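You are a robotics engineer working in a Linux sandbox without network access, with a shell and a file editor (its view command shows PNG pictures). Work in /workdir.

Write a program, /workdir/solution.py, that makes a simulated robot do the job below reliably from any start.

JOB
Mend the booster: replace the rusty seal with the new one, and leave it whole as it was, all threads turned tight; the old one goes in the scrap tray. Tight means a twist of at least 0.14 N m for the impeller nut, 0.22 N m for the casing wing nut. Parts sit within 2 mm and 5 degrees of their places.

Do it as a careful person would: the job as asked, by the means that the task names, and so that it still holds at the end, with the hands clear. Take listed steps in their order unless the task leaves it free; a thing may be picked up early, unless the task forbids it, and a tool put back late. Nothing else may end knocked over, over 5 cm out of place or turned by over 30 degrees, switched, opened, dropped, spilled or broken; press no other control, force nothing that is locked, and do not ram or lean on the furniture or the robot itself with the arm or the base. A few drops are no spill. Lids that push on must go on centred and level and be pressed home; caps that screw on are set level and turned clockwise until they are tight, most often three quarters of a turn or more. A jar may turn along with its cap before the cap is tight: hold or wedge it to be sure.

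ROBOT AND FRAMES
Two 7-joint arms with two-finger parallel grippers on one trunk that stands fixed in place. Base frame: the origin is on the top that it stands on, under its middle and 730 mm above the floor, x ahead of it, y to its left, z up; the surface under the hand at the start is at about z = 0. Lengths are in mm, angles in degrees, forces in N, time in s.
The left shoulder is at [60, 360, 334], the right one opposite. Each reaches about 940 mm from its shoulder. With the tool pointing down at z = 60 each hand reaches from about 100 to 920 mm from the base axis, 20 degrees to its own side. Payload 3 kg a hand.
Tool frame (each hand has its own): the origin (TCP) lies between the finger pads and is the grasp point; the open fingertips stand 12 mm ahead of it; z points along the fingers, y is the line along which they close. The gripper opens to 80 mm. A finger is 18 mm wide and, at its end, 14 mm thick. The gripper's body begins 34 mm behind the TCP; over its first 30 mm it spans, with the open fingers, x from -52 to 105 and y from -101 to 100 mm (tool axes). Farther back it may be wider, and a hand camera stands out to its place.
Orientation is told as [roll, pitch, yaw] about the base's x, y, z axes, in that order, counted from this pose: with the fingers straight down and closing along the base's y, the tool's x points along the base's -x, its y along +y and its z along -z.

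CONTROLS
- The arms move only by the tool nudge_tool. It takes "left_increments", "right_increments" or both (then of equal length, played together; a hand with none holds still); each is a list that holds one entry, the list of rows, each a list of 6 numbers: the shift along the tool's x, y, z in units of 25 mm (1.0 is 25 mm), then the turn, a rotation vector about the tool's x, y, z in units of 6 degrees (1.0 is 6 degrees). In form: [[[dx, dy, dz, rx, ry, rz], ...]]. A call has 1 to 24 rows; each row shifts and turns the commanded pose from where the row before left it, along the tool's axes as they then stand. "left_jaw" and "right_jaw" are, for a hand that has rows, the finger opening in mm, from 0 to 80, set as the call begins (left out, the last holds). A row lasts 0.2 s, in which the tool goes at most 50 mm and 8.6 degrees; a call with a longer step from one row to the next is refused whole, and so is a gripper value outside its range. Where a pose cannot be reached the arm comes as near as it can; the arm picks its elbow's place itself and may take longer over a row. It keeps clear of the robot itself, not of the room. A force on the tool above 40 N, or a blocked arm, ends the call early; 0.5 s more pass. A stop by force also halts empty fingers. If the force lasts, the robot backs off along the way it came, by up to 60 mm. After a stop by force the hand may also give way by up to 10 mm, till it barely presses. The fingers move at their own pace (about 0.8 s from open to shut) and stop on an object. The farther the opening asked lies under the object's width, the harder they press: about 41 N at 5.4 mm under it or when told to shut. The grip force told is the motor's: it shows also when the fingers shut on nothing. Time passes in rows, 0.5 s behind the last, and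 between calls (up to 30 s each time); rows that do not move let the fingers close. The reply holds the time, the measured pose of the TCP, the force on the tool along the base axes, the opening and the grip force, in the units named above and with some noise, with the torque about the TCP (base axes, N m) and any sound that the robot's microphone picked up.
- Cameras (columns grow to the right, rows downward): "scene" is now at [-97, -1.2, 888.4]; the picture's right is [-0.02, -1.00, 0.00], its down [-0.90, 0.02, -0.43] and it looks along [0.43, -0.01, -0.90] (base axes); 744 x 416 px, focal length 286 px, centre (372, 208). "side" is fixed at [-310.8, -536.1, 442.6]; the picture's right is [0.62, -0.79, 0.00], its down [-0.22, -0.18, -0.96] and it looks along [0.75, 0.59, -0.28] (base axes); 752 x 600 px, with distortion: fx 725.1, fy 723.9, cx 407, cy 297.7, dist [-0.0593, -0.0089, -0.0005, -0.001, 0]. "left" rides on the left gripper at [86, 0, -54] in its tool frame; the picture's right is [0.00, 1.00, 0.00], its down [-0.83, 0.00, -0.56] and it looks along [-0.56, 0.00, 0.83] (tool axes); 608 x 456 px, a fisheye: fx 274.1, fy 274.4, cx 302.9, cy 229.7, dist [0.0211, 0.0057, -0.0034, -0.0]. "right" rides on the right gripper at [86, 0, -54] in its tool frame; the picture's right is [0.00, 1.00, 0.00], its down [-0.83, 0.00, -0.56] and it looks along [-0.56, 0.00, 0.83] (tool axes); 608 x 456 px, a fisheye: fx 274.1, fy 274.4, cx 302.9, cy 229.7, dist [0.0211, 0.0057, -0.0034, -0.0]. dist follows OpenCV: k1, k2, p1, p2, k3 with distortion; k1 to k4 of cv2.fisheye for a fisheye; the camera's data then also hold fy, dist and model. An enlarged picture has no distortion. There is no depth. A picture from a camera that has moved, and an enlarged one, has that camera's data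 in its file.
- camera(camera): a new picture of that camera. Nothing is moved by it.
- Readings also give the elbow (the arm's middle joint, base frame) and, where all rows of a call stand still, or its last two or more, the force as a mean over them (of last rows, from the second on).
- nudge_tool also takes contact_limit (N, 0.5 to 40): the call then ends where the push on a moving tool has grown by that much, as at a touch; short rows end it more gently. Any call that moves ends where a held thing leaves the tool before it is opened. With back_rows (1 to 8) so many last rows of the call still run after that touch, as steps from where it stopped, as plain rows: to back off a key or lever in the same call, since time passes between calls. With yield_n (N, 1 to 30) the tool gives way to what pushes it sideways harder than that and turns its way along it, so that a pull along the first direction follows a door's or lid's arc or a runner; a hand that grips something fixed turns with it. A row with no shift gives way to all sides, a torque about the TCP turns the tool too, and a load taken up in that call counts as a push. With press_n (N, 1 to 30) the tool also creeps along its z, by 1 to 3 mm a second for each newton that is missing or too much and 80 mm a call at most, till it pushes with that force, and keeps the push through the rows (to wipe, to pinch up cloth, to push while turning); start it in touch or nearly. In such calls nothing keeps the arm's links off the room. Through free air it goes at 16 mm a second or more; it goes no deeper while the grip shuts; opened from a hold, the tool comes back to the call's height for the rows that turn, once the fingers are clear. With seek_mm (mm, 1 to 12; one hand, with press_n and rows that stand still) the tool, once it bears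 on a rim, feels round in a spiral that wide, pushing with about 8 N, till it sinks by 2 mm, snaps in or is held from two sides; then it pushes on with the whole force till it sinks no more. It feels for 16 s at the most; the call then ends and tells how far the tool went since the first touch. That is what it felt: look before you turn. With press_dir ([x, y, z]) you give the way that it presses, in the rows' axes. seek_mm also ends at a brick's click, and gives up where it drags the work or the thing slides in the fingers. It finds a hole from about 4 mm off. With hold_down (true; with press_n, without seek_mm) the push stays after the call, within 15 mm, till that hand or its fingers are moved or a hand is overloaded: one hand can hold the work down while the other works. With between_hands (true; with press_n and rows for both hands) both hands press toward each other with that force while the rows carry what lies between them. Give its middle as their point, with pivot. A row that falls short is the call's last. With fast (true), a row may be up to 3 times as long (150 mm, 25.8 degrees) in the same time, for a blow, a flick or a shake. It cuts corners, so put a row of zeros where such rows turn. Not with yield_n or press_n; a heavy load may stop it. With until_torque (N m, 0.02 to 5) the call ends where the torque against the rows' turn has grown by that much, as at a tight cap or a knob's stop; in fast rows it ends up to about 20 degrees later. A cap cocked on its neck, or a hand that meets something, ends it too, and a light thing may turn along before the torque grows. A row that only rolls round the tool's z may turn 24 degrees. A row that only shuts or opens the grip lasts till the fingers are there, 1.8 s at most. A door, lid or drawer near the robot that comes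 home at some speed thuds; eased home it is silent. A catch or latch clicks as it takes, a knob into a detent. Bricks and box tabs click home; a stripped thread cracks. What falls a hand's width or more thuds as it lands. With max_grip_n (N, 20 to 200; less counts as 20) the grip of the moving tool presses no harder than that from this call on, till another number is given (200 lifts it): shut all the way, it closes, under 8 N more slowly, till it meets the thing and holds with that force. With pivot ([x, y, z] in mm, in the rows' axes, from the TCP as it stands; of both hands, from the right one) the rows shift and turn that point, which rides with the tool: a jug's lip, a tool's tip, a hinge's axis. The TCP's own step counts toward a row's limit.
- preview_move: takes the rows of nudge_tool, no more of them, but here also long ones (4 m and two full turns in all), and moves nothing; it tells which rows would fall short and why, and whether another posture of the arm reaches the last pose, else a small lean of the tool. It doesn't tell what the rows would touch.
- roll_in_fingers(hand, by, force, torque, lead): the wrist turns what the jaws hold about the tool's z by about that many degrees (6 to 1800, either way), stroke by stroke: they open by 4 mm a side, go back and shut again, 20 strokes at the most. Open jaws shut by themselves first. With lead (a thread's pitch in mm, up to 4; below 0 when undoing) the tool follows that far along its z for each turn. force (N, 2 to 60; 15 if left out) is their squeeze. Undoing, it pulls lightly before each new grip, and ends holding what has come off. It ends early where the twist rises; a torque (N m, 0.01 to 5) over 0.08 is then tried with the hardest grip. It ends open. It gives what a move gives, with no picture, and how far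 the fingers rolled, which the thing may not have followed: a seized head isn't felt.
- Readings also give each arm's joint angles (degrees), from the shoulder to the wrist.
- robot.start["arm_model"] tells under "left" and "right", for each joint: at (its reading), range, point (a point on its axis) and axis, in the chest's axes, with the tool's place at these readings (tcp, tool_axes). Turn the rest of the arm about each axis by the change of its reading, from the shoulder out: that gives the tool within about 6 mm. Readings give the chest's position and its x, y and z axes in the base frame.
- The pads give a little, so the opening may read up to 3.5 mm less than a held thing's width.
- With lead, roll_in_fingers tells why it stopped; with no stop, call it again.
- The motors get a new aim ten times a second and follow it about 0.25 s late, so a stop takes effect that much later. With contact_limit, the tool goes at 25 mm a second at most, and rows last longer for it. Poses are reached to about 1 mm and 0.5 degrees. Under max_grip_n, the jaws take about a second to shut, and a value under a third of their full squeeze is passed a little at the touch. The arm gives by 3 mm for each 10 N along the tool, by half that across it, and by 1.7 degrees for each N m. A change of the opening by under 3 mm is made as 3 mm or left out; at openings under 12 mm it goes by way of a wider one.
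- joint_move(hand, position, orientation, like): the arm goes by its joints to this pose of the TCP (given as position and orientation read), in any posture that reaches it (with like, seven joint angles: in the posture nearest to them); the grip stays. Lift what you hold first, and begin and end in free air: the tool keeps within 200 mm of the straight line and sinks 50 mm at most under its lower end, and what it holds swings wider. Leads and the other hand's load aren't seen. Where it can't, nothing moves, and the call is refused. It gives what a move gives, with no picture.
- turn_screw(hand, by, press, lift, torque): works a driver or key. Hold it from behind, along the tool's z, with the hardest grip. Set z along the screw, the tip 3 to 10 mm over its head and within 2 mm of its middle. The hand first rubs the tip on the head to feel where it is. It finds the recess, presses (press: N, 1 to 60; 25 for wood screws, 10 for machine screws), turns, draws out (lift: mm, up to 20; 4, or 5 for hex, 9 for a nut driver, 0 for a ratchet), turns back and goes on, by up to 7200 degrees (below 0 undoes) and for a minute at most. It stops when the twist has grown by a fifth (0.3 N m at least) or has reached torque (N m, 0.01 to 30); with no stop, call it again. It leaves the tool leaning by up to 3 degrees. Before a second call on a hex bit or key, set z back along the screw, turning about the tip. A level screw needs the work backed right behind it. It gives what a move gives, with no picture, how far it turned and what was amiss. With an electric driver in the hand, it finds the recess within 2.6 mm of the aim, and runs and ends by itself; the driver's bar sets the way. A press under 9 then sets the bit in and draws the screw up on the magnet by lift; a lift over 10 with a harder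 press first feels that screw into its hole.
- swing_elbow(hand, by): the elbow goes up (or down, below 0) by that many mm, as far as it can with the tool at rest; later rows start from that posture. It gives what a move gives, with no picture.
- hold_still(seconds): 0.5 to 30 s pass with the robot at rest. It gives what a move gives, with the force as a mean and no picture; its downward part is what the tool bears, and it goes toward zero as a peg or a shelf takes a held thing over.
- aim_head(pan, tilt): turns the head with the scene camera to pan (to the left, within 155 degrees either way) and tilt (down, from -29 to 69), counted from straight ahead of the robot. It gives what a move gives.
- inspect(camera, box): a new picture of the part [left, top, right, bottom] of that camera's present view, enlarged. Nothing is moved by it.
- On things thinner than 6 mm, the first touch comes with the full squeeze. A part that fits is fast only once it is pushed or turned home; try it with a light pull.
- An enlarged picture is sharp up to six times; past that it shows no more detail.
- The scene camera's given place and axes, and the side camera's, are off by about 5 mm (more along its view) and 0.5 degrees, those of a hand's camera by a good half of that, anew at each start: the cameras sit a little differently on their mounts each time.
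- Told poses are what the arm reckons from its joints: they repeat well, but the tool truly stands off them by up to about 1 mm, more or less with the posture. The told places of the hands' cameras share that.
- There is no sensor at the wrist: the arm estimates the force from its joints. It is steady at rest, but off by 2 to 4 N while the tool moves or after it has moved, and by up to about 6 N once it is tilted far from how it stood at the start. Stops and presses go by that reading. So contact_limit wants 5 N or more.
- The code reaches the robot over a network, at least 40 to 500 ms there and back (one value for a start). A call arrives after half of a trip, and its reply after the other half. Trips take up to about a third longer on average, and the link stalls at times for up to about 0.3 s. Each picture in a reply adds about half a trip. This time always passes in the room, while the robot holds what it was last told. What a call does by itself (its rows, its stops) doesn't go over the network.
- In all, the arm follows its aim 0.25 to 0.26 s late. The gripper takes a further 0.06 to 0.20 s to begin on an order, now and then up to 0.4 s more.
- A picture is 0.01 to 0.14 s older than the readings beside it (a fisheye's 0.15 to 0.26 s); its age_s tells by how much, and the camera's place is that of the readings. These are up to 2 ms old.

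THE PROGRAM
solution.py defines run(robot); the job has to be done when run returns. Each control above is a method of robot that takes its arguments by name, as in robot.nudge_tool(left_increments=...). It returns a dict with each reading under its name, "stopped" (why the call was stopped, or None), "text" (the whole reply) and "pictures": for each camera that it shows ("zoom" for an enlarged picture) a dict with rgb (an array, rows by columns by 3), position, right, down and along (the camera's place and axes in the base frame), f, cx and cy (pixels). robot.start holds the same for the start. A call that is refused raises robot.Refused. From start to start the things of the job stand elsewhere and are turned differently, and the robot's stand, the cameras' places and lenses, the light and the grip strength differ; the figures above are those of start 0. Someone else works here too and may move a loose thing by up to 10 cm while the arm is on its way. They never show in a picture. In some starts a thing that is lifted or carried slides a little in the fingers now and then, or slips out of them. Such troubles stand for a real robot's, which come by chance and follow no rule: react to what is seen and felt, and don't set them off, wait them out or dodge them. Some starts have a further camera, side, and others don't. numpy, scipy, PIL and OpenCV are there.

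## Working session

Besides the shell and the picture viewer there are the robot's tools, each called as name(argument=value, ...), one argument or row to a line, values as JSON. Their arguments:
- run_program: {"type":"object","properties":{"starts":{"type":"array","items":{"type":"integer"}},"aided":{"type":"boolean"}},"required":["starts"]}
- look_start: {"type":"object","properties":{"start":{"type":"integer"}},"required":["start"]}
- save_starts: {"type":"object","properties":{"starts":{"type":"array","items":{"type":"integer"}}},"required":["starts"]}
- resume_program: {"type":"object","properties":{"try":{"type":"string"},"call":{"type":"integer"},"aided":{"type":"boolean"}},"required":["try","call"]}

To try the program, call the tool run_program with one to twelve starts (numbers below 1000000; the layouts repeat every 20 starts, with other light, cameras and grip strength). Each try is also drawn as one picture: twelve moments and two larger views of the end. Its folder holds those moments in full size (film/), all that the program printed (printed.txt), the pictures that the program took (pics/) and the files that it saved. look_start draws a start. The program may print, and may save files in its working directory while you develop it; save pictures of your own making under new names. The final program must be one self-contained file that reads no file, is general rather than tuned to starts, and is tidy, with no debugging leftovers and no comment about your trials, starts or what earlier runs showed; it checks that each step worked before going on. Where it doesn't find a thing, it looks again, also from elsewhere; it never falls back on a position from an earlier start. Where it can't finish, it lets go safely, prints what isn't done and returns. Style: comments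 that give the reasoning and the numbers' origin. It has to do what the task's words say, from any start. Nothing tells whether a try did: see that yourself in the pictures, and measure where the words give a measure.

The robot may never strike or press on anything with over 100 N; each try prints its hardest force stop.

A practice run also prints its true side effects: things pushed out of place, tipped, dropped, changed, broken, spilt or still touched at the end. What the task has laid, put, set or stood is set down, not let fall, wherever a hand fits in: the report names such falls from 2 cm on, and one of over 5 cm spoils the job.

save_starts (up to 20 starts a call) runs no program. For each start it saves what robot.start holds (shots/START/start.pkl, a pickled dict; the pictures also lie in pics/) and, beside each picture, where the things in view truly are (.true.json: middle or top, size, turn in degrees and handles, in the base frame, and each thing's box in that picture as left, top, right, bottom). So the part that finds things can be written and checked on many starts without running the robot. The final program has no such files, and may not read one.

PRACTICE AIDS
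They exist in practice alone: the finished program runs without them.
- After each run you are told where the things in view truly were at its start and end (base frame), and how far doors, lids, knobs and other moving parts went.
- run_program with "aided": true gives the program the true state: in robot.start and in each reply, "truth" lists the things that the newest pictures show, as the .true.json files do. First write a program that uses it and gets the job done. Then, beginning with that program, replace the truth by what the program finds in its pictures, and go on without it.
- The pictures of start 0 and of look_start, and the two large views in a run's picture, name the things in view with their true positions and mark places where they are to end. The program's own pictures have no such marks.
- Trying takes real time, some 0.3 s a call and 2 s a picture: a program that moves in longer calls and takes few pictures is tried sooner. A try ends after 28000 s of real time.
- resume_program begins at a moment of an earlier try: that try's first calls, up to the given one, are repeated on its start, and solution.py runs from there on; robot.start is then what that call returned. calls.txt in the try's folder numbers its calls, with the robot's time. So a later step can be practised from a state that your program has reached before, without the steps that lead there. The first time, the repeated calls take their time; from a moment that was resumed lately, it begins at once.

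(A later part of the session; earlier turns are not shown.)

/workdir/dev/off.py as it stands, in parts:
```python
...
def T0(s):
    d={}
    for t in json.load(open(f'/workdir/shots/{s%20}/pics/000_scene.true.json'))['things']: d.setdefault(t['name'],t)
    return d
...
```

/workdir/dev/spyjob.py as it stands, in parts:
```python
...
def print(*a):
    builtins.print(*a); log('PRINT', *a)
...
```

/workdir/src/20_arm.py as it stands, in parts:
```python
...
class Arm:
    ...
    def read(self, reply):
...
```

```bash
cd /workdir; cat src/30_vision.py
```

```text
# ------------------------------------------------------------------ pictures

BENCH = np.array([330.0, 0.0, 0.0])  # middle of the area that both arms can work in


class View:
    """A picture with its camera.

    `error` is the camera's shift and turn in its own axes, `wood` the bench's tint in that camera.
    """

    def __init__(self, picture, error=np.zeros(6), wood=None):
        self.picture, self.wood = picture, wood
        self.rgb = np.asarray(picture['rgb'], np.float32)
        self.tensors, self.paints = {}, {}
        self.correct(error)

    def correct(self, error):
        told = np.array([self.picture[key] for key in ('right', 'down', 'along')], float).T
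        self.place = np.array(self.picture['position'], float) + told @ error[:3]
        self.axes = told @ Rotation.from_rotvec(error[3:], degrees=True).as_matrix()

    def project(self, points):
        x, y, z = np.moveaxis((np.asarray(points, float) - self.place) @ self.axes, -1, 0)
        lens = self.picture
        if lens.get('model') == 'fisheye':
            off = np.maximum(np.hypot(x, y), 1e-9)
            angle = np.arctan2(off, z)
            scale = angle * np.polyval([*lens['dist'][::-1], 1.0], angle ** 2) / off
        else:
            scale = 1 / np.maximum(z, 1e-3)
        return np.stack([lens['cx'] + lens['f'] * x * scale,
                         lens['cy'] + lens.get('fy', lens['f']) * y * scale], -1)

    def scale(self, point):
        """Pixels per mm at a point."""
        ends = self.project([point, point + self.axes[:, 0]])
        return float(np.linalg.norm(ends[1] - ends[0]))

    def edges(self, blur):
        """Colour structure tensor, scaled so that a step of n grey levels gives n squared."""
        blur = round(max(blur, 0.8), 1)
        if blur not in self.tensors:
            soft = cv2.GaussianBlur(self.rgb, (0, 0), blur)
            gain = math.sqrt(2 * math.pi * (blur ** 2 + 1)) / 8  # Sobel's weights add up to 8
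            dx, dy = (cv2.Sobel(soft, cv2.CV_32F, i, 1 - i) * gain for i in (1, 0))
            self.tensors[blur] = np.dstack([(dx * dx).mean(2), (dx * dy).mean(2), (dy * dy).mean(2)])
        return self.tensors[blur]

    def contrast(self, pixels, normals, blur):
        """Edge strength across and along the given normals."""
        xx, xy, yy = np.moveaxis(sample(self.edges(blur), pixels), -1, 0)
        nx, ny = normals[..., 0], normals[..., 1]
        across = np.maximum(xx * nx * nx + 2 * xy * nx * ny + yy * ny * ny, 0)
        return np.sqrt(across), np.sqrt(np.maximum(xx + yy - across, 0))

    def tints(self):
        """log(R/B), log(R/G) and log brightness: shade changes only the last."""
        logs = np.log(cv2.GaussianBlur(self.rgb, (0, 0), 0.7) + 8)
        return np.dstack([logs[..., 0] - logs[..., 2], logs[..., 0] - logs[..., 1], logs.mean(2)])

    def learn_wood(self):
        """Take the wood's tint from a wide view, in which most of the bench is bare."""
        pixels = self.project(BENCH + grid(330, 10))
        pixels = pixels[((pixels > 0) & (pixels < self.rgb.shape[1::-1])).all(1)]
        tints = sample(self.tints(), pixels[None])[0]
        self.wood = np.median(tints[tints[:, 0] > np.percentile(tints[:, 0], 40)], axis=0)

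    def paint(self, colour):
        """A map from 0 to 1 of one colour, judged against the wood so that the cast drops out."""
        if not self.paints:
            warm, ruddy, light = np.moveaxis(self.tints() - self.wood, -1, 0)

            def ramp(values, start, end):
                return np.clip((values - start) / (end - start), 0, 1)

            # Against wood, log(R/B) is -1.4 on the pump, -0.35 on grey and white and +0.6 on brass;
            # log(R/G) is +0.9 on the tray.
            blue, red = ramp(warm, -0.7, -1.1), ramp(ruddy, 0.35, 0.65)
            grey = ramp(warm, -0.1, -0.25) * (1 - blue)
            brass = ramp(warm, 0.2, 0.45) * (1 - red)
            self.paints = {'blue': blue, 'red': red, 'grey': grey, 'brass': brass,
                           'white': grey * ramp(light, 0.1, 0.35),
                           'wood': (1 - blue) * (1 - red) * (1 - grey) * (1 - brass)}
        return self.paints[colour]

    def outline(self, strokes):
        """Middles and normals in the picture of short 3-D strokes [..., 2, 3]."""
        ends = self.project(strokes)
        run = ends[..., 1, :] - ends[..., 0, :]
        run /= np.maximum(np.linalg.norm(run, axis=-1, keepdims=True), 1e-9)
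        return ends.mean(-2), run[..., ::-1] * [1, -1]


def sample(image, pixels):
    pixels = np.clip(pixels, -9, 9999).astype(np.float32)
    return cv2.remap(image, pixels[..., 0], pixels[..., 1], cv2.INTER_LINEAR)


def circle(radius, z, centre=(0.0, 0.0), count=None, arc=(0, 360)):
    """A level circle, or an arc of it, as short strokes."""
    count = count or int(min(16 + 2 * radius, 56) * (arc[1] - arc[0]) / 360)
    angles = np.radians(arc[0] + (np.arange(count)[:, None] + [0.45, 0.55]) * (arc[1] - arc[0]) / count)
    return np.stack([centre[0] + radius * np.cos(angles), centre[1] + radius * np.sin(angles),
                     np.full(angles.shape, float(z))], -1)


def line(start, end, count):
    shares = (np.arange(count)[:, None, None] + np.array([0.45, 0.55])[:, None]) / count
    return np.array(start, float) + shares * (np.array(end, float) - start)


def polygon(corners, count):
    return np.concatenate([line(corners[i - 1], corner, count) for i, corner in enumerate(corners)])


def rectangle(half_x, half_y, z, count):
    return polygon([(half_x, half_y, z), (-half_x, half_y, z), (-half_x, -half_y, z),
                    (half_x, -half_y, z)], count)


def attitude(where):
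    """Axes of a part at [x, y, z, yaw, tilt about base x, tilt about base y]."""
    return Rotation.from_rotvec([where[4], where[5], 0.0], degrees=True).as_matrix() @ spin(where[3])


def placed(strokes, where):
    return strokes @ attitude(where).T + where[:3]


def match(view, strokes, reach, blur=1.0):
    """For each stroke the nearest edge within `reach` pixels: its place, normal and weight."""
    middles, normals = view.outline(strokes)
    steps = np.arange(-reach - 0.5, reach + 0.6, 0.5)
    pixels = middles[:, None] + steps[:, None] * normals[:, None]
    across, along = view.contrast(pixels, normals[:, None], blur)
    before, here, after = across[:, :-2], across[:, 1:-1], across[:, 2:]
    # An edge peaks across the stroke and runs within 27 degrees of it; under 5 levels it is grain.
    peak = (here >= before) & (here > after) & (here > 5) & (here > 2 * along[:, 1:-1])
    merit = peak * here / (here + 15) * np.exp(-0.5 * (steps[1:-1] / reach) ** 2)
    rows, best = np.arange(len(merit)), merit.argmax(1)
    a, b, c = before[rows, best], here[rows, best], after[rows, best]
    shift = steps[1:-1][best] + 0.25 * (a - c) / np.minimum(a - 2 * b + c, -1e-6) * peak[rows, best]
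    return middles + shift[:, None] * normals, normals, peak[rows, best] * b / (b + 15)


def misfit(view, strokes, matched):
    found, normals, weights = matched
    return weights * ((view.project(strokes.mean(1)) - found) * normals).sum(1)


def refine(view, strokes, where, freedom):
    """Pull an outline onto the picture's edges.

    Each row of `freedom` is a change of `where` that is to be expected. Returns the pose and the
    share of the outline that lies on an edge.
    """
    freedom = np.atleast_2d(np.array(freedom, float))
    amounts = np.zeros(len(freedom))
    scale = view.scale(where[:3])
    for reach in (1.2, 0.8, 0.5, 0.35):  # mm
        matched = match(view, placed(strokes, where + amounts @ freedom), max(reach * scale, 1.5))
        amounts = least_squares(
            lambda a: np.append(misfit(view, placed(strokes, where + a @ freedom), matched), 0.5 * a),
            amounts, loss='soft_l1', f_scale=0.5, max_nfev=12).x
    where = where + amounts @ freedom
    weights = match(view, placed(strokes, where), max(0.3 * scale, 1.0))[2]
    return where, float((weights > 0).mean())


def search(view, strokes, starts, shifts, blur):
    """Score the outline at each start pose, moved by each shift. Returns (score, pose), best first."""
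    ranked = []
    for where in starts:
        base = placed(strokes, where)
        normals = view.outline(base)[1]
        scores = []
        for part in np.array_split(shifts, 1 + len(shifts) // 4000):
            pixels = view.project(base.mean(1) + part[:, None])
            across, along = view.contrast(pixels, normals, blur * view.scale(where[:3]))
            scores.append((across / (across + 20) - 0.7 * along / (along + 20)).mean(1))
        scores = np.concatenate(scores)
        best = scores.argmax()
        ranked.append((float(scores[best]), where + np.append(shifts[best], [0, 0, 0])))
    return sorted(ranked, key=lambda entry: -entry[0])


def probe(view, patches, yaws, places):
    """Coarse search by colour. `patches` holds (strokes, colour map) pairs that should agree.

    Returns the product of the patches' mean values at the best place, and that pose.
    """
    best = (-1.0, None)
    for yaw in yaws:
        scores = np.ones(len(places))
        for strokes, image in patches:
            points = strokes.mean(1) @ spin(yaw).T
            scores *= np.concatenate([sample(image, view.project(points + part[:, None])).mean(1)
                                      for part in np.array_split(places, 1 + len(places) // 8000)])
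        if scores.max() > best[0]:
            best = (float(scores.max()), np.array([*places[scores.argmax()], yaw, 0, 0]))
    return best


def grid(reach, step):
    """Level shifts that fill a disc."""
    ticks = np.arange(-math.floor(reach / step), math.floor(reach / step) + 1) * step
    x, y = np.meshgrid(ticks, ticks)
    return np.stack([x, y, 0 * x], -1)[np.hypot(x, y) <= reach]


def calibrate(views, strokes, where):
    """The hand camera's mounting error and a fixed part's pose, from views all round that part."""
    def unpack(values):
        for view in views:
            view.correct(values[:6])
        return where + [values[6], values[7], 0, values[8], 0, 0]

    expected = np.array([3, 3, 5, 0.3, 0.3, 0.3, 9, 9, 9])  # the mount's stated tolerance
    values = np.zeros(9)
    for reach in (12.0, 2.0, 0.0, 0.0):
        here = unpack(values)
        matches = []
        for view in views:
            # At first the views disagree by millimetres, so each finds the part on its own.
            own = here
            if reach:
                own = search(view, strokes, [here], grid(reach, 0.5), 0.5)[0][1]
                own = refine(view, strokes, own, np.diag([1, 1, 2, 1, 0, 0])[:4])[0]
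            matches.append(match(view, placed(strokes, own), max(0.4 * view.scale(here[:3]), 1.5)))

        def misfits(trial):
            outline = placed(strokes, unpack(trial))
            return np.concatenate([trial / expected]
                                  + [misfit(v, outline, m) for v, m in zip(views, matches)])

        values = least_squares(misfits, values, loss='soft_l1', f_scale=0.5, max_nfev=25).x
    shares = [(m[2] > 0).mean() for m in matches]
    return values[:6], unpack(values), shares


class HandCamera:
    """The camera on a hand, with what has been learnt about it."""

    def __init__(self, robot, arm):
        self.robot, self.arm = robot, arm
        self.lens = robot.start['pictures'][arm.side]
        self.mount = {key: arm.axes.T @ self.lens[key] for key in ('right', 'down', 'along')}
        self.offset = arm.axes.T @ (self.lens['position'] - arm.position)
        self.error, self.wood = np.zeros(6), None

    def learn_wood(self):
        view = View(self.robot.camera(camera=self.arm.side)['pictures'][self.arm.side])
        view.learn_wood()
        self.wood = view.wood

    def look(self, point, radius):
        """An enlarged picture of what lies within `radius` of a point."""
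        now = {key: self.arm.axes @ axis for key, axis in self.mount.items()}
        now['position'] = self.arm.position + self.arm.axes @ self.offset
        whole = View({**self.lens, **now}, self.error, self.wood)
        return enlarge(self.robot, self.arm.side, whole, point, radius, self.error)


def enlarge(robot, camera, whole, point, radius, error=np.zeros(6)):
    size = np.array(whole.rgb.shape[1::-1], float)
    half = min(whole.picture['f'] * radius / np.linalg.norm(point[:3] - whole.place), size[1] / 2)
    middle = np.clip(whole.project(point[:3]), half, size - half)
    reply = robot.inspect(camera=camera, box=np.append(middle - half, middle + half).tolist())
    return View(reply['pictures']['zoom'], error, whole.wood)
```

```bash
cd /workdir; cat src/40_parts.py src/50_coarse.py; cat dev/mk.sh dev/full.py dev/devtools.py dev/spyjob.py dev/ed.py dev/sl.sh; cat dev/off.py
```

```text
# ------------------------------------------------------------------ the parts
# An outline is given the camera's bearing, because only the near half of a foot shows.

STUD = 58.0  # from the shaft to each stud, along the pump's y
STUD_TOP, SHAFT_TOP = 135.0, 128.7


def near_arc(radius, z, facing):
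    return circle(radius, z, arc=(facing - 60, facing + 60))


def seal_outline(facing):
    return np.concatenate([circle(13.8, 16), circle(6.4, 15.7), near_arc(14, 0.6, facing)])


def spacer_outline(facing):
    return np.concatenate([circle(10.8, 9), circle(7, 9), circle(6.2, 8.4), near_arc(11, 0.6, facing)])


def impeller_outline(facing):
    return np.concatenate([circle(28.9, 9.6), circle(17.05, 9.6), circle(10, 11.7), circle(5.35, 11.6),
                           near_arc(29, 0.5, facing)])


def hex_outline(facing):
    corners = np.array([spin(angle) @ [10.97, 0, 0] for angle in range(0, 360, 60)])  # 19 across flats
    strokes = [polygon(corners + [0, 0, 13], 6), circle(4.2, 13)]
    for i, corner in enumerate(corners):
        if abs(wrap(60 * i - 30 - facing)) < 61:
            strokes.append(line(corners[i - 1], corner, 5))
    return np.concatenate(strokes)


def wing_outline(facing):
    strokes = [circle(3.4, 8.5), near_arc(8, 0, facing)]
    for turn in (0, 180):
        half = [circle(8, 7.7, arc=(25, 155)), circle(6.8, 9, arc=(25, 155))]
        for side in (-2, 2):
            half += [line((8, side, 14), (13, side, 19), 4), line((13, side, 19), (17, side, 19), 4)]
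        strokes.append(np.concatenate(half) @ spin(turn).T)
    return np.concatenate(strokes)


def casing_top():
    """The inlet pipe's rim and the shoulder of the body."""
    return np.concatenate([circle(14.25, 68.3), circle(18, 68), circle(36.9, 45.15), circle(39.9, 41.75)])


def casing_outline(facing):
    strokes = [casing_top()]
    for side in (-1, 1):
        lug, outward = (0, side * STUD), 90 * side
        strokes += [circle(3.5, 45, lug), circle(9.5, 45, lug, arc=(outward - 110, outward + 110))]
    return np.concatenate(strokes)


def closed_pump():
    """The casing and the hubs of both wing nuts, whichever way their wings stand."""
    hubs = [circle(radius, z, (0, side)) for side in (-STUD, STUD)
            for radius, z in ((3.4, 135.5), (6.8, 136), (8, 134.7))]
    return np.concatenate([casing_top() + [0, 0, 82]] + hubs)


@dataclass(eq=False)
class Part:
    name: str
    outline: Callable
    radius: float  # of its footprint
    height: float
    seat: float  # height of its foot on the pump
    grip: float  # of the TCP over its foot; on the bench the fingertips need 12.4 of that
    width: float  # what the opening reads with it in the fingers
    jaw: float  # the opening with which the fingers pass it
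    period: float = 0.0  # the hand's yaw for a grip recurs at this angle; 0 if it is round
    side: float = 0.0  # of its seat, along the pump's y
    pitch: float = 0.0
    tight: float = 0.0  # the twist asked for
    guided: float = 2.0  # from this far over its seat, it can be let go and pushed home
    where: np.ndarray = None  # None while it is in the hand or not yet found
    home: np.ndarray = None  # the hand's pose for setting it aside


def wing_nut(name, side):
    """It is held by the hub, with its wings between the fingers; open, they pass round the wings."""
    return Part(name, wing_outline, radius=19, height=19.5, seat=127, grip=14.5, width=14.7, jaw=39,
                period=180, side=side, pitch=1.0, tight=0.22)


LEFT_NUT, RIGHT_NUT = wing_nut('left wing nut', STUD), wing_nut('right wing nut', -STUD)
CASING = Part('casing', casing_outline, radius=69, height=68, seat=82, grip=62, width=37.6, jaw=54, period=180)
HEX_NUT = Part('impeller nut', hex_outline, radius=11, height=13, seat=119, grip=14.5, width=18.3, jaw=30,
               period=60, pitch=1.25, tight=0.14)
IMPELLER = Part('impeller', impeller_outline, radius=29, height=12, seat=107, grip=14.5, width=57.4, jaw=74)
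SPACER = Part('spacer', spacer_outline, radius=11, height=9, seat=98, grip=14, width=21, jaw=34)
# On the shaft a seal can't be gripped lower than 20: the camera's bracket would meet a stud.
OLD_SEAL = Part('rusty seal', seal_outline, radius=14, height=16, seat=82, grip=20, width=26.8, jaw=35)
NEW_SEAL = Part('new seal', seal_outline, radius=14, height=16, seat=82, grip=15, width=26.8, jaw=42,
                guided=28)

STACK = [LEFT_NUT, RIGHT_NUT, CASING, HEX_NUT, IMPELLER, SPACER]  # in the order in which they come off
PARTS = STACK + [OLD_SEAL, NEW_SEAL]


def outline_at(view, part, where):
    return part.outline(bearing(where, view.place) - where[3])


def tint(view, colour, strokes, where):
    return float(sample(view.paint(colour), view.project(placed(strokes, where))).mean())


def fit(view, part, guess, shifts, step, turn):
    """Find an upright part at one of the shifts, `step` apart, and within `turn` degrees of a guess.

    Returns its pose and the share of its outline that lies on edges.
    """
    yaw_step = math.degrees(max(1.5 * step, 1.5) / part.radius)  # the rim moves by 1.5 steps
    turns = math.ceil(min(turn, part.period / 2) / yaw_step)
    ranked = []
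    for yaw in guess[3] + yaw_step * np.arange(-turns, turns + 1):
        start = upright(guess, guess[2], yaw)
        ranked += search(view, outline_at(view, part, start), [start], shifts, 0.8 * step)
    best = max(ranked, key=lambda entry: entry[0])[1]
    # From one view, height and distance can't be told apart, so only one of them is left free.
    leeway = [0.15, 0.15, 2] if shifts[:, 2].any() else [2, 2, 0]
    where, share = refine(view, outline_at(view, part, best), best,
                          np.diag([*leeway, 5 if part.period else 0, 0, 0])[:4])
    if part is CASING:  # only the outlet's brass ring tells its front from its back
        front, back = (tint(view, 'brass', line((x, -10, 44), (x, 10, 44), 6), where) for x in (-58, 58))
        where[3] += 180 if back > front + 0.2 else 0
    if part in (OLD_SEAL, NEW_SEAL):  # they differ only by the rust, whose colour is between red and brass
        rusty = sum(tint(view, colour, circle(11, 16), where) for colour in ('red', 'brass')) > 0.4
        share *= rusty == (part is OLD_SEAL)
    return where, share

# ------------------------------------------------------------------ the big things

def leaflet_rim(margin):
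    """The leaflet's face, 420 x 306 mm, leaning back 30 degrees; its origin is the middle of its foot."""
    slope = np.array([0.5, 0.0, 0.866])
    low, high, side = -margin * slope, (306 + margin) * slope, np.array([0, 210.0 + margin, 0])
    return polygon([low - side, low + side, high + side, high - side], 9)


def spot_pump(view):
    blue = view.paint('blue')
    patches = [(circle(32, 114), blue), (circle(18, 124), blue), (circle(52, 114), 1 - 0.7 * blue)]
    return probe(view, patches, [0], BENCH + grid(380, 5))


def spot_leaflet(view):
    white = view.paint('white')
    patches = [(leaflet_rim(-12), white), (leaflet_rim(-70), white), (leaflet_rim(20), 1 - white)]
    where = probe(view, patches, range(-60, 61, 6), BENCH + grid(380, 15))[1]
    patches = [(leaflet_rim(-4), white), (leaflet_rim(6), 1 - white)]
    return probe(view, patches, where[3] + np.arange(-6, 7), where[:3] + grid(30, 2))


def spot_tray(view, around=BENCH, reach=380):
    """A red patch of about its size first, then its rim, which is 4.5 wide round a floor of 100 x 80."""
    red = view.paint('red')
    patches = [(rectangle(50, 40, 15, 6), red), (rectangle(25, 20, 4, 2), red),
               (rectangle(64, 54, 15, 6), 1 - 0.8 * red)]
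    where = probe(view, patches, range(0, 180, 15), around + grid(reach, 8))[1]
    patches = [(rectangle(52.5, 42.5, 25, 12), red), (rectangle(58, 48, 25, 12), 1 - 0.8 * red)]
    return probe(view, patches, where[3] + np.arange(-30, 31, 2), where[:3] + grid(14, 1))


def spot_seal(view):
    """Only a first guess: a grey dot of its size with wood all round."""
    return probe(view, [(circle(9, 12), view.paint('grey')), (circle(23, 8), view.paint('wood'))],
                 [0], BENCH + grid(380, 3))


def spot_walls(view):
    """The x and y at which the bench ends, ahead and on the left: where no 50 mm of wood are seen."""
    x, y = np.meshgrid(np.arange(100, 1000, 5.0), np.arange(-500, 1000, 5.0))
    wood = sample(view.paint('wood'), view.project(np.dstack([x, y, 0 * x]))) > 0.5
    wood = cv2.morphologyEx(wood.astype(np.uint8), cv2.MORPH_OPEN, np.ones((10, 10), np.uint8)) > 0
    return np.array([x[wood].max(), y[wood].max()])

#!/bin/bash
# mk.sh test.py [state.pkl]
cd /workdir
{ cat src/*.py dev/devtools.py dev/spyjob.py
if [ -n "$2" ]; then python3 - "$2" <<'PY'
import sys,pickle,base64,zlib,numpy as np
s=pickle.load(open(sys.argv[1],'rb'))
s['lens']=dict(s['lens']); s['lens']['rgb']=np.zeros(np.shape(s['lens']['rgb'])[:2]+(3,),np.uint8)
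print('STATE = %r'%base64.b64encode(zlib.compress(pickle.dumps(s))).decode())
PY
fi
cat $1; } > solution.py; python3 -m py_compile solution.py && python3 -m pyflakes solution.py 2>/dev/null | head
def run(robot):
    mend(dev_job(robot))


# ---- development only
import builtins, json, pickle
_log = open('log.txt', 'w')
def log(*a):
    builtins.print(*[np.round(x, 2) if isinstance(x, (np.ndarray, float)) else x for x in a], file=_log, flush=True)
np.set_printoptions(suppress=True, linewidth=200)
def extra(rep):
    return ' | '.join(l for l in rep['text'].split('\n') if not l.startswith(('time_s','left_','right_','chest ','head pan','left joints','right joints','stops so far','stopped in','hardest press')))
class Spy:
    def __init__(s, robot):
        s.r = robot; s.start = robot.start; s.Refused = robot.Refused; s.n = 0; s.truth = {}; s.note(robot.start); s.pics = []
    def note(s, rep):
        seen = {}
        for t in rep.get('truth', []) or []: seen.setdefault(t['name'], []).append(t)
        s.truth.update(seen); s.seen = seen
    def __getattr__(s, name):
        def call(**kw):
            s.n += 1
            rep = getattr(s.r, name)(**kw)
            if rep.get('pictures'):
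                s.note(rep)
                log('  #%d %s %s' % (s.n, name, kw.get('camera')))
                s.pics.append({'n': s.n, 'tag': getattr(Spy, 'tag', ''), 'truth': rep.get('truth'), 'cam': kw.get('camera'), 'box': kw.get('box'),
                               'read': {k: v for k, v in rep.items() if k.startswith(('left_', 'right_'))},
                               'pic': [{k: (np.asarray(v).tolist() if k != 'model' else v) for k, v in p.items() if k != 'rgb'} for p in rep['pictures'].values()][0]})
                json.dump(s.pics, open('pics.json', 'w'))
            elif name == 'preview_move':
                log('  #%d preview' % s.n, rep['text'][:300].replace('\n', ' | '))
            else:
                h = 'left' if 'left_increments' in kw or kw.get('hand') == 'left' else 'right'
                o = {k: v for k, v in kw.items() if 'incr' not in k}
                log('  #%d t%.0f' % (s.n, rep['time_s']), name[:5], h[0], len(kw.get(h + '_increments', [[]])[0]), ' '.join('%s=%s' % (k.replace(h + '_', ''), v) for k, v in o.items()), rep[h + '_position'], rep[h + '_orientation'], 'F', rep[h + '_ft_force'], 'Mz', rep[h + '_moment'][2], 'op', rep[h + '_opening'], 'g', rep[h + '_gripper_force'], 'q', [round(q) for q in rep[h + '_joint angles']], 'el', [round(q) for q in rep[h + '_elbow']], (rep["stopped"] or "")[14:].replace("the force on the tool changed by as much as was asked","TOUCH").replace("the commanded pose","cmd").replace(" (right hand)","")[:150], extra(rep)[:250])
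            return rep
        return call


# dev: log every fit against the truth, and fall back on the truth
TN = {'left wing nut': 'casing wing nut', 'right wing nut': 'casing wing nut', 'casing': 'blue booster casing', 'impeller nut': 'impeller nut',
      'impeller': 'closed pump impeller', 'spacer': 'white seal spacer', 'rusty seal': 'rusty seal', 'new seal': 'new seal'}
SPY = None; CHEAT = False
def true_where(part, near, seen=True):
    ts = (SPY.seen if seen else SPY.truth).get(TN[part.name], [])
    if not ts: return None
    t = min(ts, key=lambda t: gap(t['centre'], near))
    yaw = t["yaw"] + (0 if "wing" in part.name else 90)
    c = np.array(t['centre'], float)
    if part.name == 'casing': c += spin(yaw) @ [11.3, 0, 0]
    return np.array([c[0], c[1], t['foot_top_z'][0], yaw, t.get('tilt', 0), 0])
def note_fit(kind, part, where, share, guess):
    t = true_where(part, guess)
    SPY.pics[-1].update(kind=kind, part=part.name, where=list(map(float, where)), guess=list(map(float, guess)), share=share, true=None if t is None else t.tolist(), error=list(map(float, JOB.camera.error)), wood=None if JOB.camera.wood is None else list(map(float, JOB.camera.wood)))
    json.dump(SPY.pics, open('pics.json', 'w'))
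    log('FIT', kind, part.name, where, 'share %.2f' % share, 'guess', np.round(where - guess, 1), 'true', t)
    return t
_fit = fit
def fit(view, part, guess, shifts, step, turn):
    where, share = _fit(view, part, guess, shifts, step, turn)
    note_fit('pump' if shifts[:, 2].any() else 'fit%d' % round(np.abs(shifts).max()), part, where, share, guess)
    return where, share
_persist = Job.persist
def persist(self, step, part):
    log('STEP', step.__name__, part.name, SPY.n); save_state(self, 'state_%s_%s.pkl' % (step.__name__, part.name.replace(' ', '_')))
    return _persist(self, step, part)
Job.persist = persist
def print(*a):
    builtins.print(*a); log('PRINT', *a)
_slide = Hand.slide
def slide(self):
    r = _slide(self)
    note_fit('held', self.held, r[0], r[1], self.carried()); log('SLIDE', r[2])
    return r
Hand.slide = slide
_is_bare = Hand.is_bare
def is_bare(self, spot, radius):
    r = _is_bare(self, spot, radius); SPY.pics[-1].update(kind='bare', where=list(map(float, spot)), radius=radius); json.dump(SPY.pics, open('pics.json', 'w')); log('BARE', spot, r); return r
Hand.is_bare = is_bare
def dev_job(robot):
    global SPY, JOB
    SPY = Spy(robot); JOB = Job(SPY); return JOB
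def save_state(job, name='state.pkl'):
    pickle.dump(dict(error=job.camera.error, wood=job.camera.wood, lens=dict(job.camera.lens, rgb=np.zeros(np.shape(job.camera.lens['rgb'])[:2] + (0,), np.uint8)), mount=job.camera.mount, offset=job.camera.offset, pump=job.bench.pump, tray=job.bench.tray, leaflet=job.bench.leaflet, walls=job.bench.walls,
                     parts=[(p.where, p.home) for p in PARTS], aim=job.arm.aim, n=SPY.n, held=PARTS.index(job.held) if job.held else None, hold=job.hold), open(name, 'wb'))
def load_job(robot):
    global SPY, JOB
    import base64, zlib
    s = pickle.loads(zlib.decompress(base64.b64decode(STATE)))
    SPY = Spy(robot)
    SPY.start = dict(robot.start, arm_model={'right': {'point': [[60, -360, 0]]}, 'left': {'point': [[60, 360, 0]]}}, pictures={'right': s['lens']})
    JOB = job = Job(SPY)
    c = job.camera; c.error, c.wood, c.mount, c.offset = s['error'], s['wood'], s['mount'], s['offset']
    b = job.bench; b.pump, b.tray, b.leaflet = s['pump'], s['tray'], s['leaflet']; b.walls = s.get('walls', s['pump'][:2] + [438, 600])
    for p, (w, h) in zip(PARTS, s['parts']): p.where, p.home = w, h
    if s.get('held') is not None: job.held, job.hold = PARTS[s['held']], s['hold']
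    for k, v in s.get('more', {}).items(): setattr(job, k, v)
    job.arm.aim = s['aim'].copy(); job.arm.rebase()
    return job
J='/workdir/src/80_job.py';H='/workdir/src/70_hand.py';P='/workdir/src/40_parts.py';A='/workdir/src/20_arm.py';V='/workdir/src/30_vision.py';B='/workdir/src/60_bench.py';C='/workdir/src/50_coarse.py'
def sub(f,a,b):
    s=open(f).read();assert s.count(a)==1,(f,a,s.count(a));open(f,'w').write(s.replace(a,b))
def cut(f,a,b,new):
    s=open(f).read();i=s.index(a);j=s.index(b,i) if b else len(s);open(f,'w').write(s[:i]+new+s[j:])
#!/bin/bash
# short log: drop joints, orientation, previews
sed -E 's/ q \[[^]]*\] el \[[^]]*\]//; s/nudge r //; s/contact_limit/cl/; s/; cmd now lies on the row.s line, as far along as the tool got//' "$1" | grep -v -e 'inspect' -e 'every row is in reach' | cut -c1-${2:-170}
# offline helpers
import sys,json,glob,os,math,numpy as np,cv2
src=''.join(open(f).read() for f in sorted(glob.glob('/workdir/src/*.py')))
exec(compile(src,'src','exec'),globals())
np.set_printoptions(suppress=True,linewidth=200,precision=2)
def loadpic(f):
    d=json.load(open(f[:-4]+'.json'));d['rgb']=cv2.imread(f)[:,:,::-1].copy();return d
def runpics(run):
    meta=json.load(open(f'/workdir/runs/{run}/pics.json'))
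    fs=[f for f in sorted(glob.glob(f'/workdir/runs/{run}/pics/*.png'),key=lambda f:int(os.path.basename(f).split('_')[0])) if not os.path.basename(f).startswith('000')]
    assert len(fs)>=len(meta),(len(fs),len(meta))
    for m,f in zip(meta,fs[len(fs)-len(meta):]):
        m['file']=f
    return meta
def pic(m):
    d=dict(m['pic']);d['rgb']=cv2.imread(m['file'])[:,:,::-1].copy();return d
def tru(m,name): return [t for t in (m['truth'] or []) if name in t['name']]
def draw(view,strokes,half=None,out=600,weights=None):
    mid,n=view.outline(strokes)
    c=(mid.min(0)+mid.max(0))/2;half=half or (mid.max(0)-mid.min(0)).max()*0.62
    k=out/(2*half);M=np.array([[k,0,-k*(c[0]-half)],[0,k,-k*(c[1]-half)]])
    im=cv2.warpAffine(view.rgb.astype(np.uint8)[:,:,::-1].copy(),M,(out,out),flags=cv2.INTER_CUBIC)
    for i,p in enumerate(mid@M[:,:2].T+M[:,2]):
        cv2.circle(im,(int(p[0]*16),int(p[1]*16)),20,(0,255,0) if weights is None or weights[i]>0 else (0,0,255),-1,cv2.LINE_AA,4)
    return im
def sheet(ims,n,out='/tmp/m1.png',labels=None):
    H=max(i.shape[0] for i in ims);W=max(i.shape[1] for i in ims);R=(len(ims)+n-1)//n
    M=np.zeros((R*H,n*W,3),np.uint8)
    for k,i in enumerate(ims):
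        y,x=k//n*H,k%n*W;M[y:y+i.shape[0],x:x+i.shape[1]]=i
        if labels: cv2.putText(M,str(labels[k]),(x+3,y+14),0,0.5,(0,255,255),1)
    cv2.imwrite(out,M)
def tune(obs,build,p,reach=0.4):
    """obs: [(view,where)], build(p)->strokes"""
    p=np.array(p,float)
    for it in range(2):
        ms=[match(v,placed(build(p),w),max(reach*v.scale(w[:3]),1.5)) for v,w in obs]
        p0=p.copy()
        p=least_squares(lambda q:np.concatenate([(q-p0)*2]+[misfit(v,placed(build(q),w),m) for (v,w),m in zip(obs,ms)]),p,loss='soft_l1',f_scale=.5).x
    return p,np.mean([(m[2]>0).mean() for m in ms])
def T0(s):
    d={}
    for t in json.load(open(f'/workdir/shots/{s%20}/pics/000_scene.true.json'))['things']: d.setdefault(t['name'],t)
    return d
def fits(pattern,part,kinds=None):
    out=[]
    for d in sorted(glob.glob('/workdir/runs/'+pattern)):
        if not os.path.exists(d+'/pics.json'): continue
        for m in runpics(os.path.basename(d)):
            if part in m.get('part','-') and (part!='impeller' or m['part']==part) and (kinds is None or m['kind'] in kinds):
                m['run']=os.path.basename(d);out.append(m)
    return out
def vw(m): return View(pic(m),np.array(m['error']),np.array(m['wood']))
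def hough(obs,rs,zs,arc=180,top=12):
    from scipy.ndimage import maximum_filter
    A=np.zeros((len(rs),len(zs)))
    for v,w in obs:
        f=bearing(w,v.place)-w[3]
        for i,r in enumerate(rs):
            S=np.array([placed(circle(r,z,count=48,arc=(f-arc,f+arc)),w) for z in zs])
            mid,n=v.outline(S);a,b=v.contrast(mid,n,1.0);A[i]+=(a/(a+15)-.5*b/(b+15)).mean(1)
    A/=len(obs);pk=np.argwhere((A==maximum_filter(A,5)))
    pk=sorted(pk,key=lambda p:-A[tuple(p)])[:top]
    print(' '.join('(%.2f,%.2f)%.2f'%(rs[i],zs[j],A[i,j]) for i,j in pk))
```

```bash
cd /workdir; cat /tmp/dbg.py; ls runs | tail -20
```

```text
import sys; sys.path.insert(0,'/workdir/dev')
from off import *
import pickle
def load(f):
    st=pickle.load(open(f,'rb'))
    b=Bench(np.array([60,-360.])); b.pump,b.tray,b.leaflet,b.walls=st['pump'],st['tray'],st['leaflet'],st['walls']
    for p,(w,h) in zip(PARTS,st['parts']): p.where,p.home=w,h
    return b
for s,f,part in ((221,'install_new_seal',NEW_SEAL),(234,'install_new_seal',NEW_SEAL),(235,'install_left_wing_nut',LEFT_NUT)):
    b=load(f'/workdir/runs/028_start{s}/state_{f}.pkl'); print(s,part.where,part.home,b.leaflet)
    for lean in (0,12,24,35):
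        sin=math.sin(math.radians(lean))
        print(lean,' '.join('%3.0f'%b.clearance([pose(part.where,part.grip+9.5*sin,y,lean)],hand_boxes(part.jaw),b.cloud(part)) for y in range(-120,240,15)))
025_start155
025_start178
025_start21
025_start42
025_start63
025_start84
026_start4
027_start4
028_start220
028_start221
028_start223
028_start224
028_start226
028_start227
028_start229
028_start232
028_start234
028_start235
028_start236
028_start238
```

```bash
cd /workdir; python3 - <<'E'
import sys; sys.path.insert(0,'dev')
exec(open('dev/off.py').read())
for s in range(20):
    d=T0(s)
    print(s, [(k, np.round(v['centre'][:2]).tolist(), round(v['yaw'])) for k,v in d.items() if any(x in k for x in ('leaflet','tray','new seal','casing'))and 'wing' not in k])
print(list(T0(0).keys()))
E
```

```text
Traceback (most recent call last):
  File "<stdin>", line 5, in <module>
KeyError: 'centre'
```

```bash
cd /workdir; python3 - <<'E'
import sys; sys.path.insert(0,'dev')
exec(open('dev/off.py').read())
d=T0(1)
for k,v in d.items(): print(k,{a:b for a,b in v.items() if a not in('name',)})
E
```

```text
new seal {'centre': [380.0, -133.0, 8.0], 'size': [28.0, 28.0, 16.0], 'yaw': 30.0, 'tilt': 0, 'foot_top_z': [0.0, 16.0], 'box': [415, 225, 424, 234]}
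blue booster casing {'centre': [293.0, -10.0, 116.0], 'size': [135.0, 103.0, 68.0], 'yaw': -90.0, 'tilt': 0, 'foot_top_z': [82.0, 150.0], 'box': [360, 221, 406, 257]}
impeller nut {'centre': [305.0, -10.0, 125.0], 'size': [19.0, 22.0, 13.0], 'yaw': -90.0, 'tilt': 0, 'foot_top_z': [119.0, 132.0]}
casing wing nut {'centre': [305.0, 48.0, 137.0], 'size': [37.0, 16.0, 20.0], 'yaw': -90.0, 'tilt': 0, 'foot_top_z': [127.0, 146.0], 'box': [356, 228, 369, 234]}
scrap tray {'top': [285.0, -210.0, 4.0], 'size': [100.0, 80.0], 'yaw': -90.0}
booster pump leaflet {'centre': [581.0, 29.0, 133.0], 'size': [420.0, 193.0, 265.0], 'yaw': -96.0, 'tilt': 0, 'foot_top_z': [0.0, 265.0], 'box': [308, 111, 443, 209]}
```

View /workdir/shots/7/pics/000_scene.png

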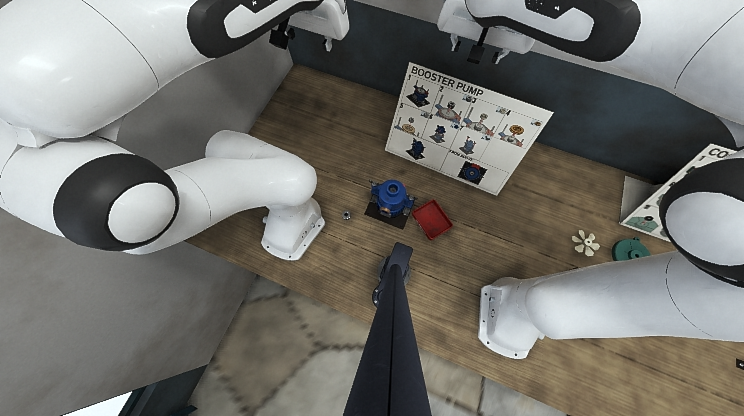

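```bash
cd /workdir; python3 - <<'E'
import sys; sys.path.insert(0,'dev')
exec(open('dev/off.py').read())
for s in range(20):
    d=T0(s)
    print(s, [(k[:7], np.round(v.get('centre',v.get('top'))[:2]).tolist(), round(v['yaw'])) for k,v in d.items() if any(x in k for x in ('leaflet','tray','new seal','casing'))and 'wing' not in k], [k for k in d if not any(x in k for x in ('booster','tray','seal','nut','impeller'))])
E
for s in 227 232 223 238 220; do echo == $s; grep -n -e PRINT -e STEP -e BARE runs/028_start$s/log.txt | tail -12 | cut -c1-200; done
```

```text
0 [('new sea', [329.0, 146.0], -34), ('blue bo', [294.0, 40.0], -90), ('scrap t', [281.0, -105.0], 35), ('booster', [537.0, 45.0], -99)] []
1 [('new sea', [380.0, -133.0], 30), ('blue bo', [293.0, -10.0], -90), ('scrap t', [285.0, -210.0], -90), ('booster', [581.0, 29.0], -96)] []
2 [('new sea', [169.0, 206.0], 99), ('blue bo', [293.0, 40.0], -90), ('scrap t', [285.0, -160.0], -90), ('booster', [586.0, -82.0], -85)] []
3 [('new sea', [279.0, 171.0], 50), ('blue bo', [243.0, -10.0], -90), ('scrap t', [235.0, -210.0], -90), ('booster', [495.0, 82.0], -110)] []
4 [('new sea', [143.0, 265.0], 28), ('blue bo', [293.0, 40.0], -90), ('scrap t', [285.0, -160.0], -90), ('booster', [545.0, 5.0], -95)] []
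5 [('new sea', [183.0, 200.0], 169), ('blue bo', [243.0, 90.0], -90), ('scrap t', [303.0, -55.0], 18), ('booster', [527.0, 169.0], -82)] []
6 [('new sea', [276.0, 75.0], 51), ('blue bo', [293.0, -60.0], -90), ('scrap t', [188.0, -80.0], 82), ('booster', [596.0, 4.0], -90)] []
7 [('new sea', [116.0, 212.0], -98), ('blue bo', [194.0, 90.0], -90), ('scrap t', [208.0, -55.0], -126), ('booster', [483.0, -28.0], -93)] []
8 [('new sea', [146.0, -10.0], 149), ('blue bo', [293.0, 40.0], -90), ('scrap t', [327.0, -103.0], 70), ('booster', [584.0, 97.0], -83)] []
9 [('new sea', [253.0, 170.0], -162), ('blue bo', [244.0, 40.0], -90), ('scrap t', [253.0, -102.0], 93), ('booster', [546.0, -22.0], -89)] []
10 [('new sea', [125.0, 119.0], -32), ('blue bo', [243.0, -10.0], -90), ('scrap t', [258.0, -160.0], -36), ('booster', [494.0, -46.0], -83)] []
11 [('new sea', [138.0, -4.0], 173), ('blue bo', [293.0, 40.0], -90), ('scrap t', [256.0, -85.0], -173), ('booster', [503.0, -89.0], -92)] []
12 [('new sea', [105.0, 128.0], -45), ('blue bo', [244.0, 90.0], -90), ('scrap t', [238.0, -51.0], 12), ('booster', [465.0, -4.0], -84)] []
13 [('new sea', [240.0, 118.0], -117), ('blue bo', [243.0, -10.0], -90), ('scrap t', [279.0, -159.0], 53), ('booster', [528.0, -110.0], -91)] []
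14 [('new sea', [428.0, 175.0], -164), ('blue bo', [293.0, 90.0], -90), ('scrap t', [324.0, -66.0], -126), ('booster', [596.0, 168.0], -97)] []
15 [('new sea', [82.0, 62.0], 88), ('blue bo', [293.0, 40.0], -90), ('scrap t', [271.0, -99.0], -144), ('booster', [488.0, 70.0], -92)] []
16 [('new sea', [313.0, 282.0], 51), ('blue bo', [294.0, 140.0], -90), ('scrap t', [273.0, 2.0], -11), ('booster', [552.0, 156.0], -75)] []
17 [('new sea', [423.0, -110.0], -15), ('blue bo', [293.0, -10.0], -90), ('scrap t', [316.0, -159.0], -130), ('booster', [595.0, 47.0], -82)] []
18 [('new sea', [103.0, 55.0], 4), ('blue bo', [243.0, -10.0], -90), ('scrap t', [235.0, -210.0], -90), ('booster', [538.0, -27.0], -82)] []
19 [('new sea', [406.0, 152.0], -45), ('blue bo', [294.0, 40.0], -90), ('scrap t', [339.0, -108.0], 69), ('booster', [563.0, 102.0], -96)] []
== 227
25:STEP find new seal 24
68:STEP remove left wing nut 65
74:BARE [ 300. -120.    0.] True
124:STEP remove right wing nut 118
131:BARE [ 405. -330.    0.] True
178:STEP remove casing 169
186:BARE [285. 255.   0.] True
204:STEP remove impeller nut 192
442:PRINT Stopped: there is no free place for the impeller nut. Not done: take off the impeller nut, take off the impeller, take off the spacer, scrap the rusty seal, put on the new seal, put on the s
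== 232
25:STEP find new seal 24
37:STEP remove left wing nut 34
43:BARE [ 315. -150.    0.] True
93:STEP remove right wing nut 87
100:BARE [ 405. -300.    0.] True
150:STEP remove casing 141
157:BARE [270. 270.   0.] True
174:STEP remove impeller nut 162
181:BARE [ 480. -315.    0.] True
229:STEP remove impeller 214
266:PRINT Stopped: there is no free place for the impeller. Not done: take off the impeller, take off the spacer, scrap the rusty seal, put on the new seal, put on the spacer, put on the impeller, put
== 223
32:STEP remove left wing nut 29
38:BARE [ 420. -255.    0.] True
85:STEP remove right wing nut 80
93:BARE [ 360. -210.    0.] True
140:STEP remove casing 132
148:BARE [ 390. -375.    0.] True
149:PRINT Trying again: the hand finds no free way.
150:PRINT Trying again: the hand finds no free way.
151:PRINT Trying again: the hand finds no free way.
152:PRINT Trying again: the hand finds no free way.
153:PRINT Trying again: the hand finds no free way.
154:PRINT Stopped: the hand finds no free way. Not done: take off the casing, take off the impeller nut, take off the impeller, take off the spacer, scrap the rusty seal, put on the new seal, put on t
== 238
145:STEP remove casing 136
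153:BARE [ 420. -360.    0.] True
170:STEP remove impeller nut 158
179:BARE [315. 150.   0.] True
225:STEP remove impeller 210
232:BARE [ 390. -480.    0.] True
234:PRINT Trying again: the hand finds no free way.
236:PRINT Trying again: the hand finds no free way.
237:PRINT Trying again: the hand finds no free way.
238:PRINT Trying again: the hand finds no free way.
239:PRINT Trying again: the hand finds no free way.
240:PRINT Stopped: the hand finds no free way. Not done: take off the impeller, take off the spacer, scrap the rusty seal, put on the new seal, put on the spacer, put on the impeller, put on the impel
== 220
37:BARE [ 420. -255.    0.] True
85:STEP remove right wing nut 79
92:BARE [ 360. -210.    0.] True
138:STEP remove casing 129
146:BARE [ 540. -285.    0.] True
158:PRINT Trying again: the hand finds no free way.
160:PRINT Trying again: the hand finds no free way.
162:PRINT Trying again: the hand finds no free way.
164:PRINT Trying again: the hand finds no free way.
166:PRINT Trying again: the hand finds no free way.
167:PRINT Stopped: the hand finds no free way. Not done: take off the casing, take off the impeller nut, take off the impeller, take off the spacer, scrap the rusty seal, put on the new seal, put on t
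169:PRINT Not set aside: the hand finds no free way.
```

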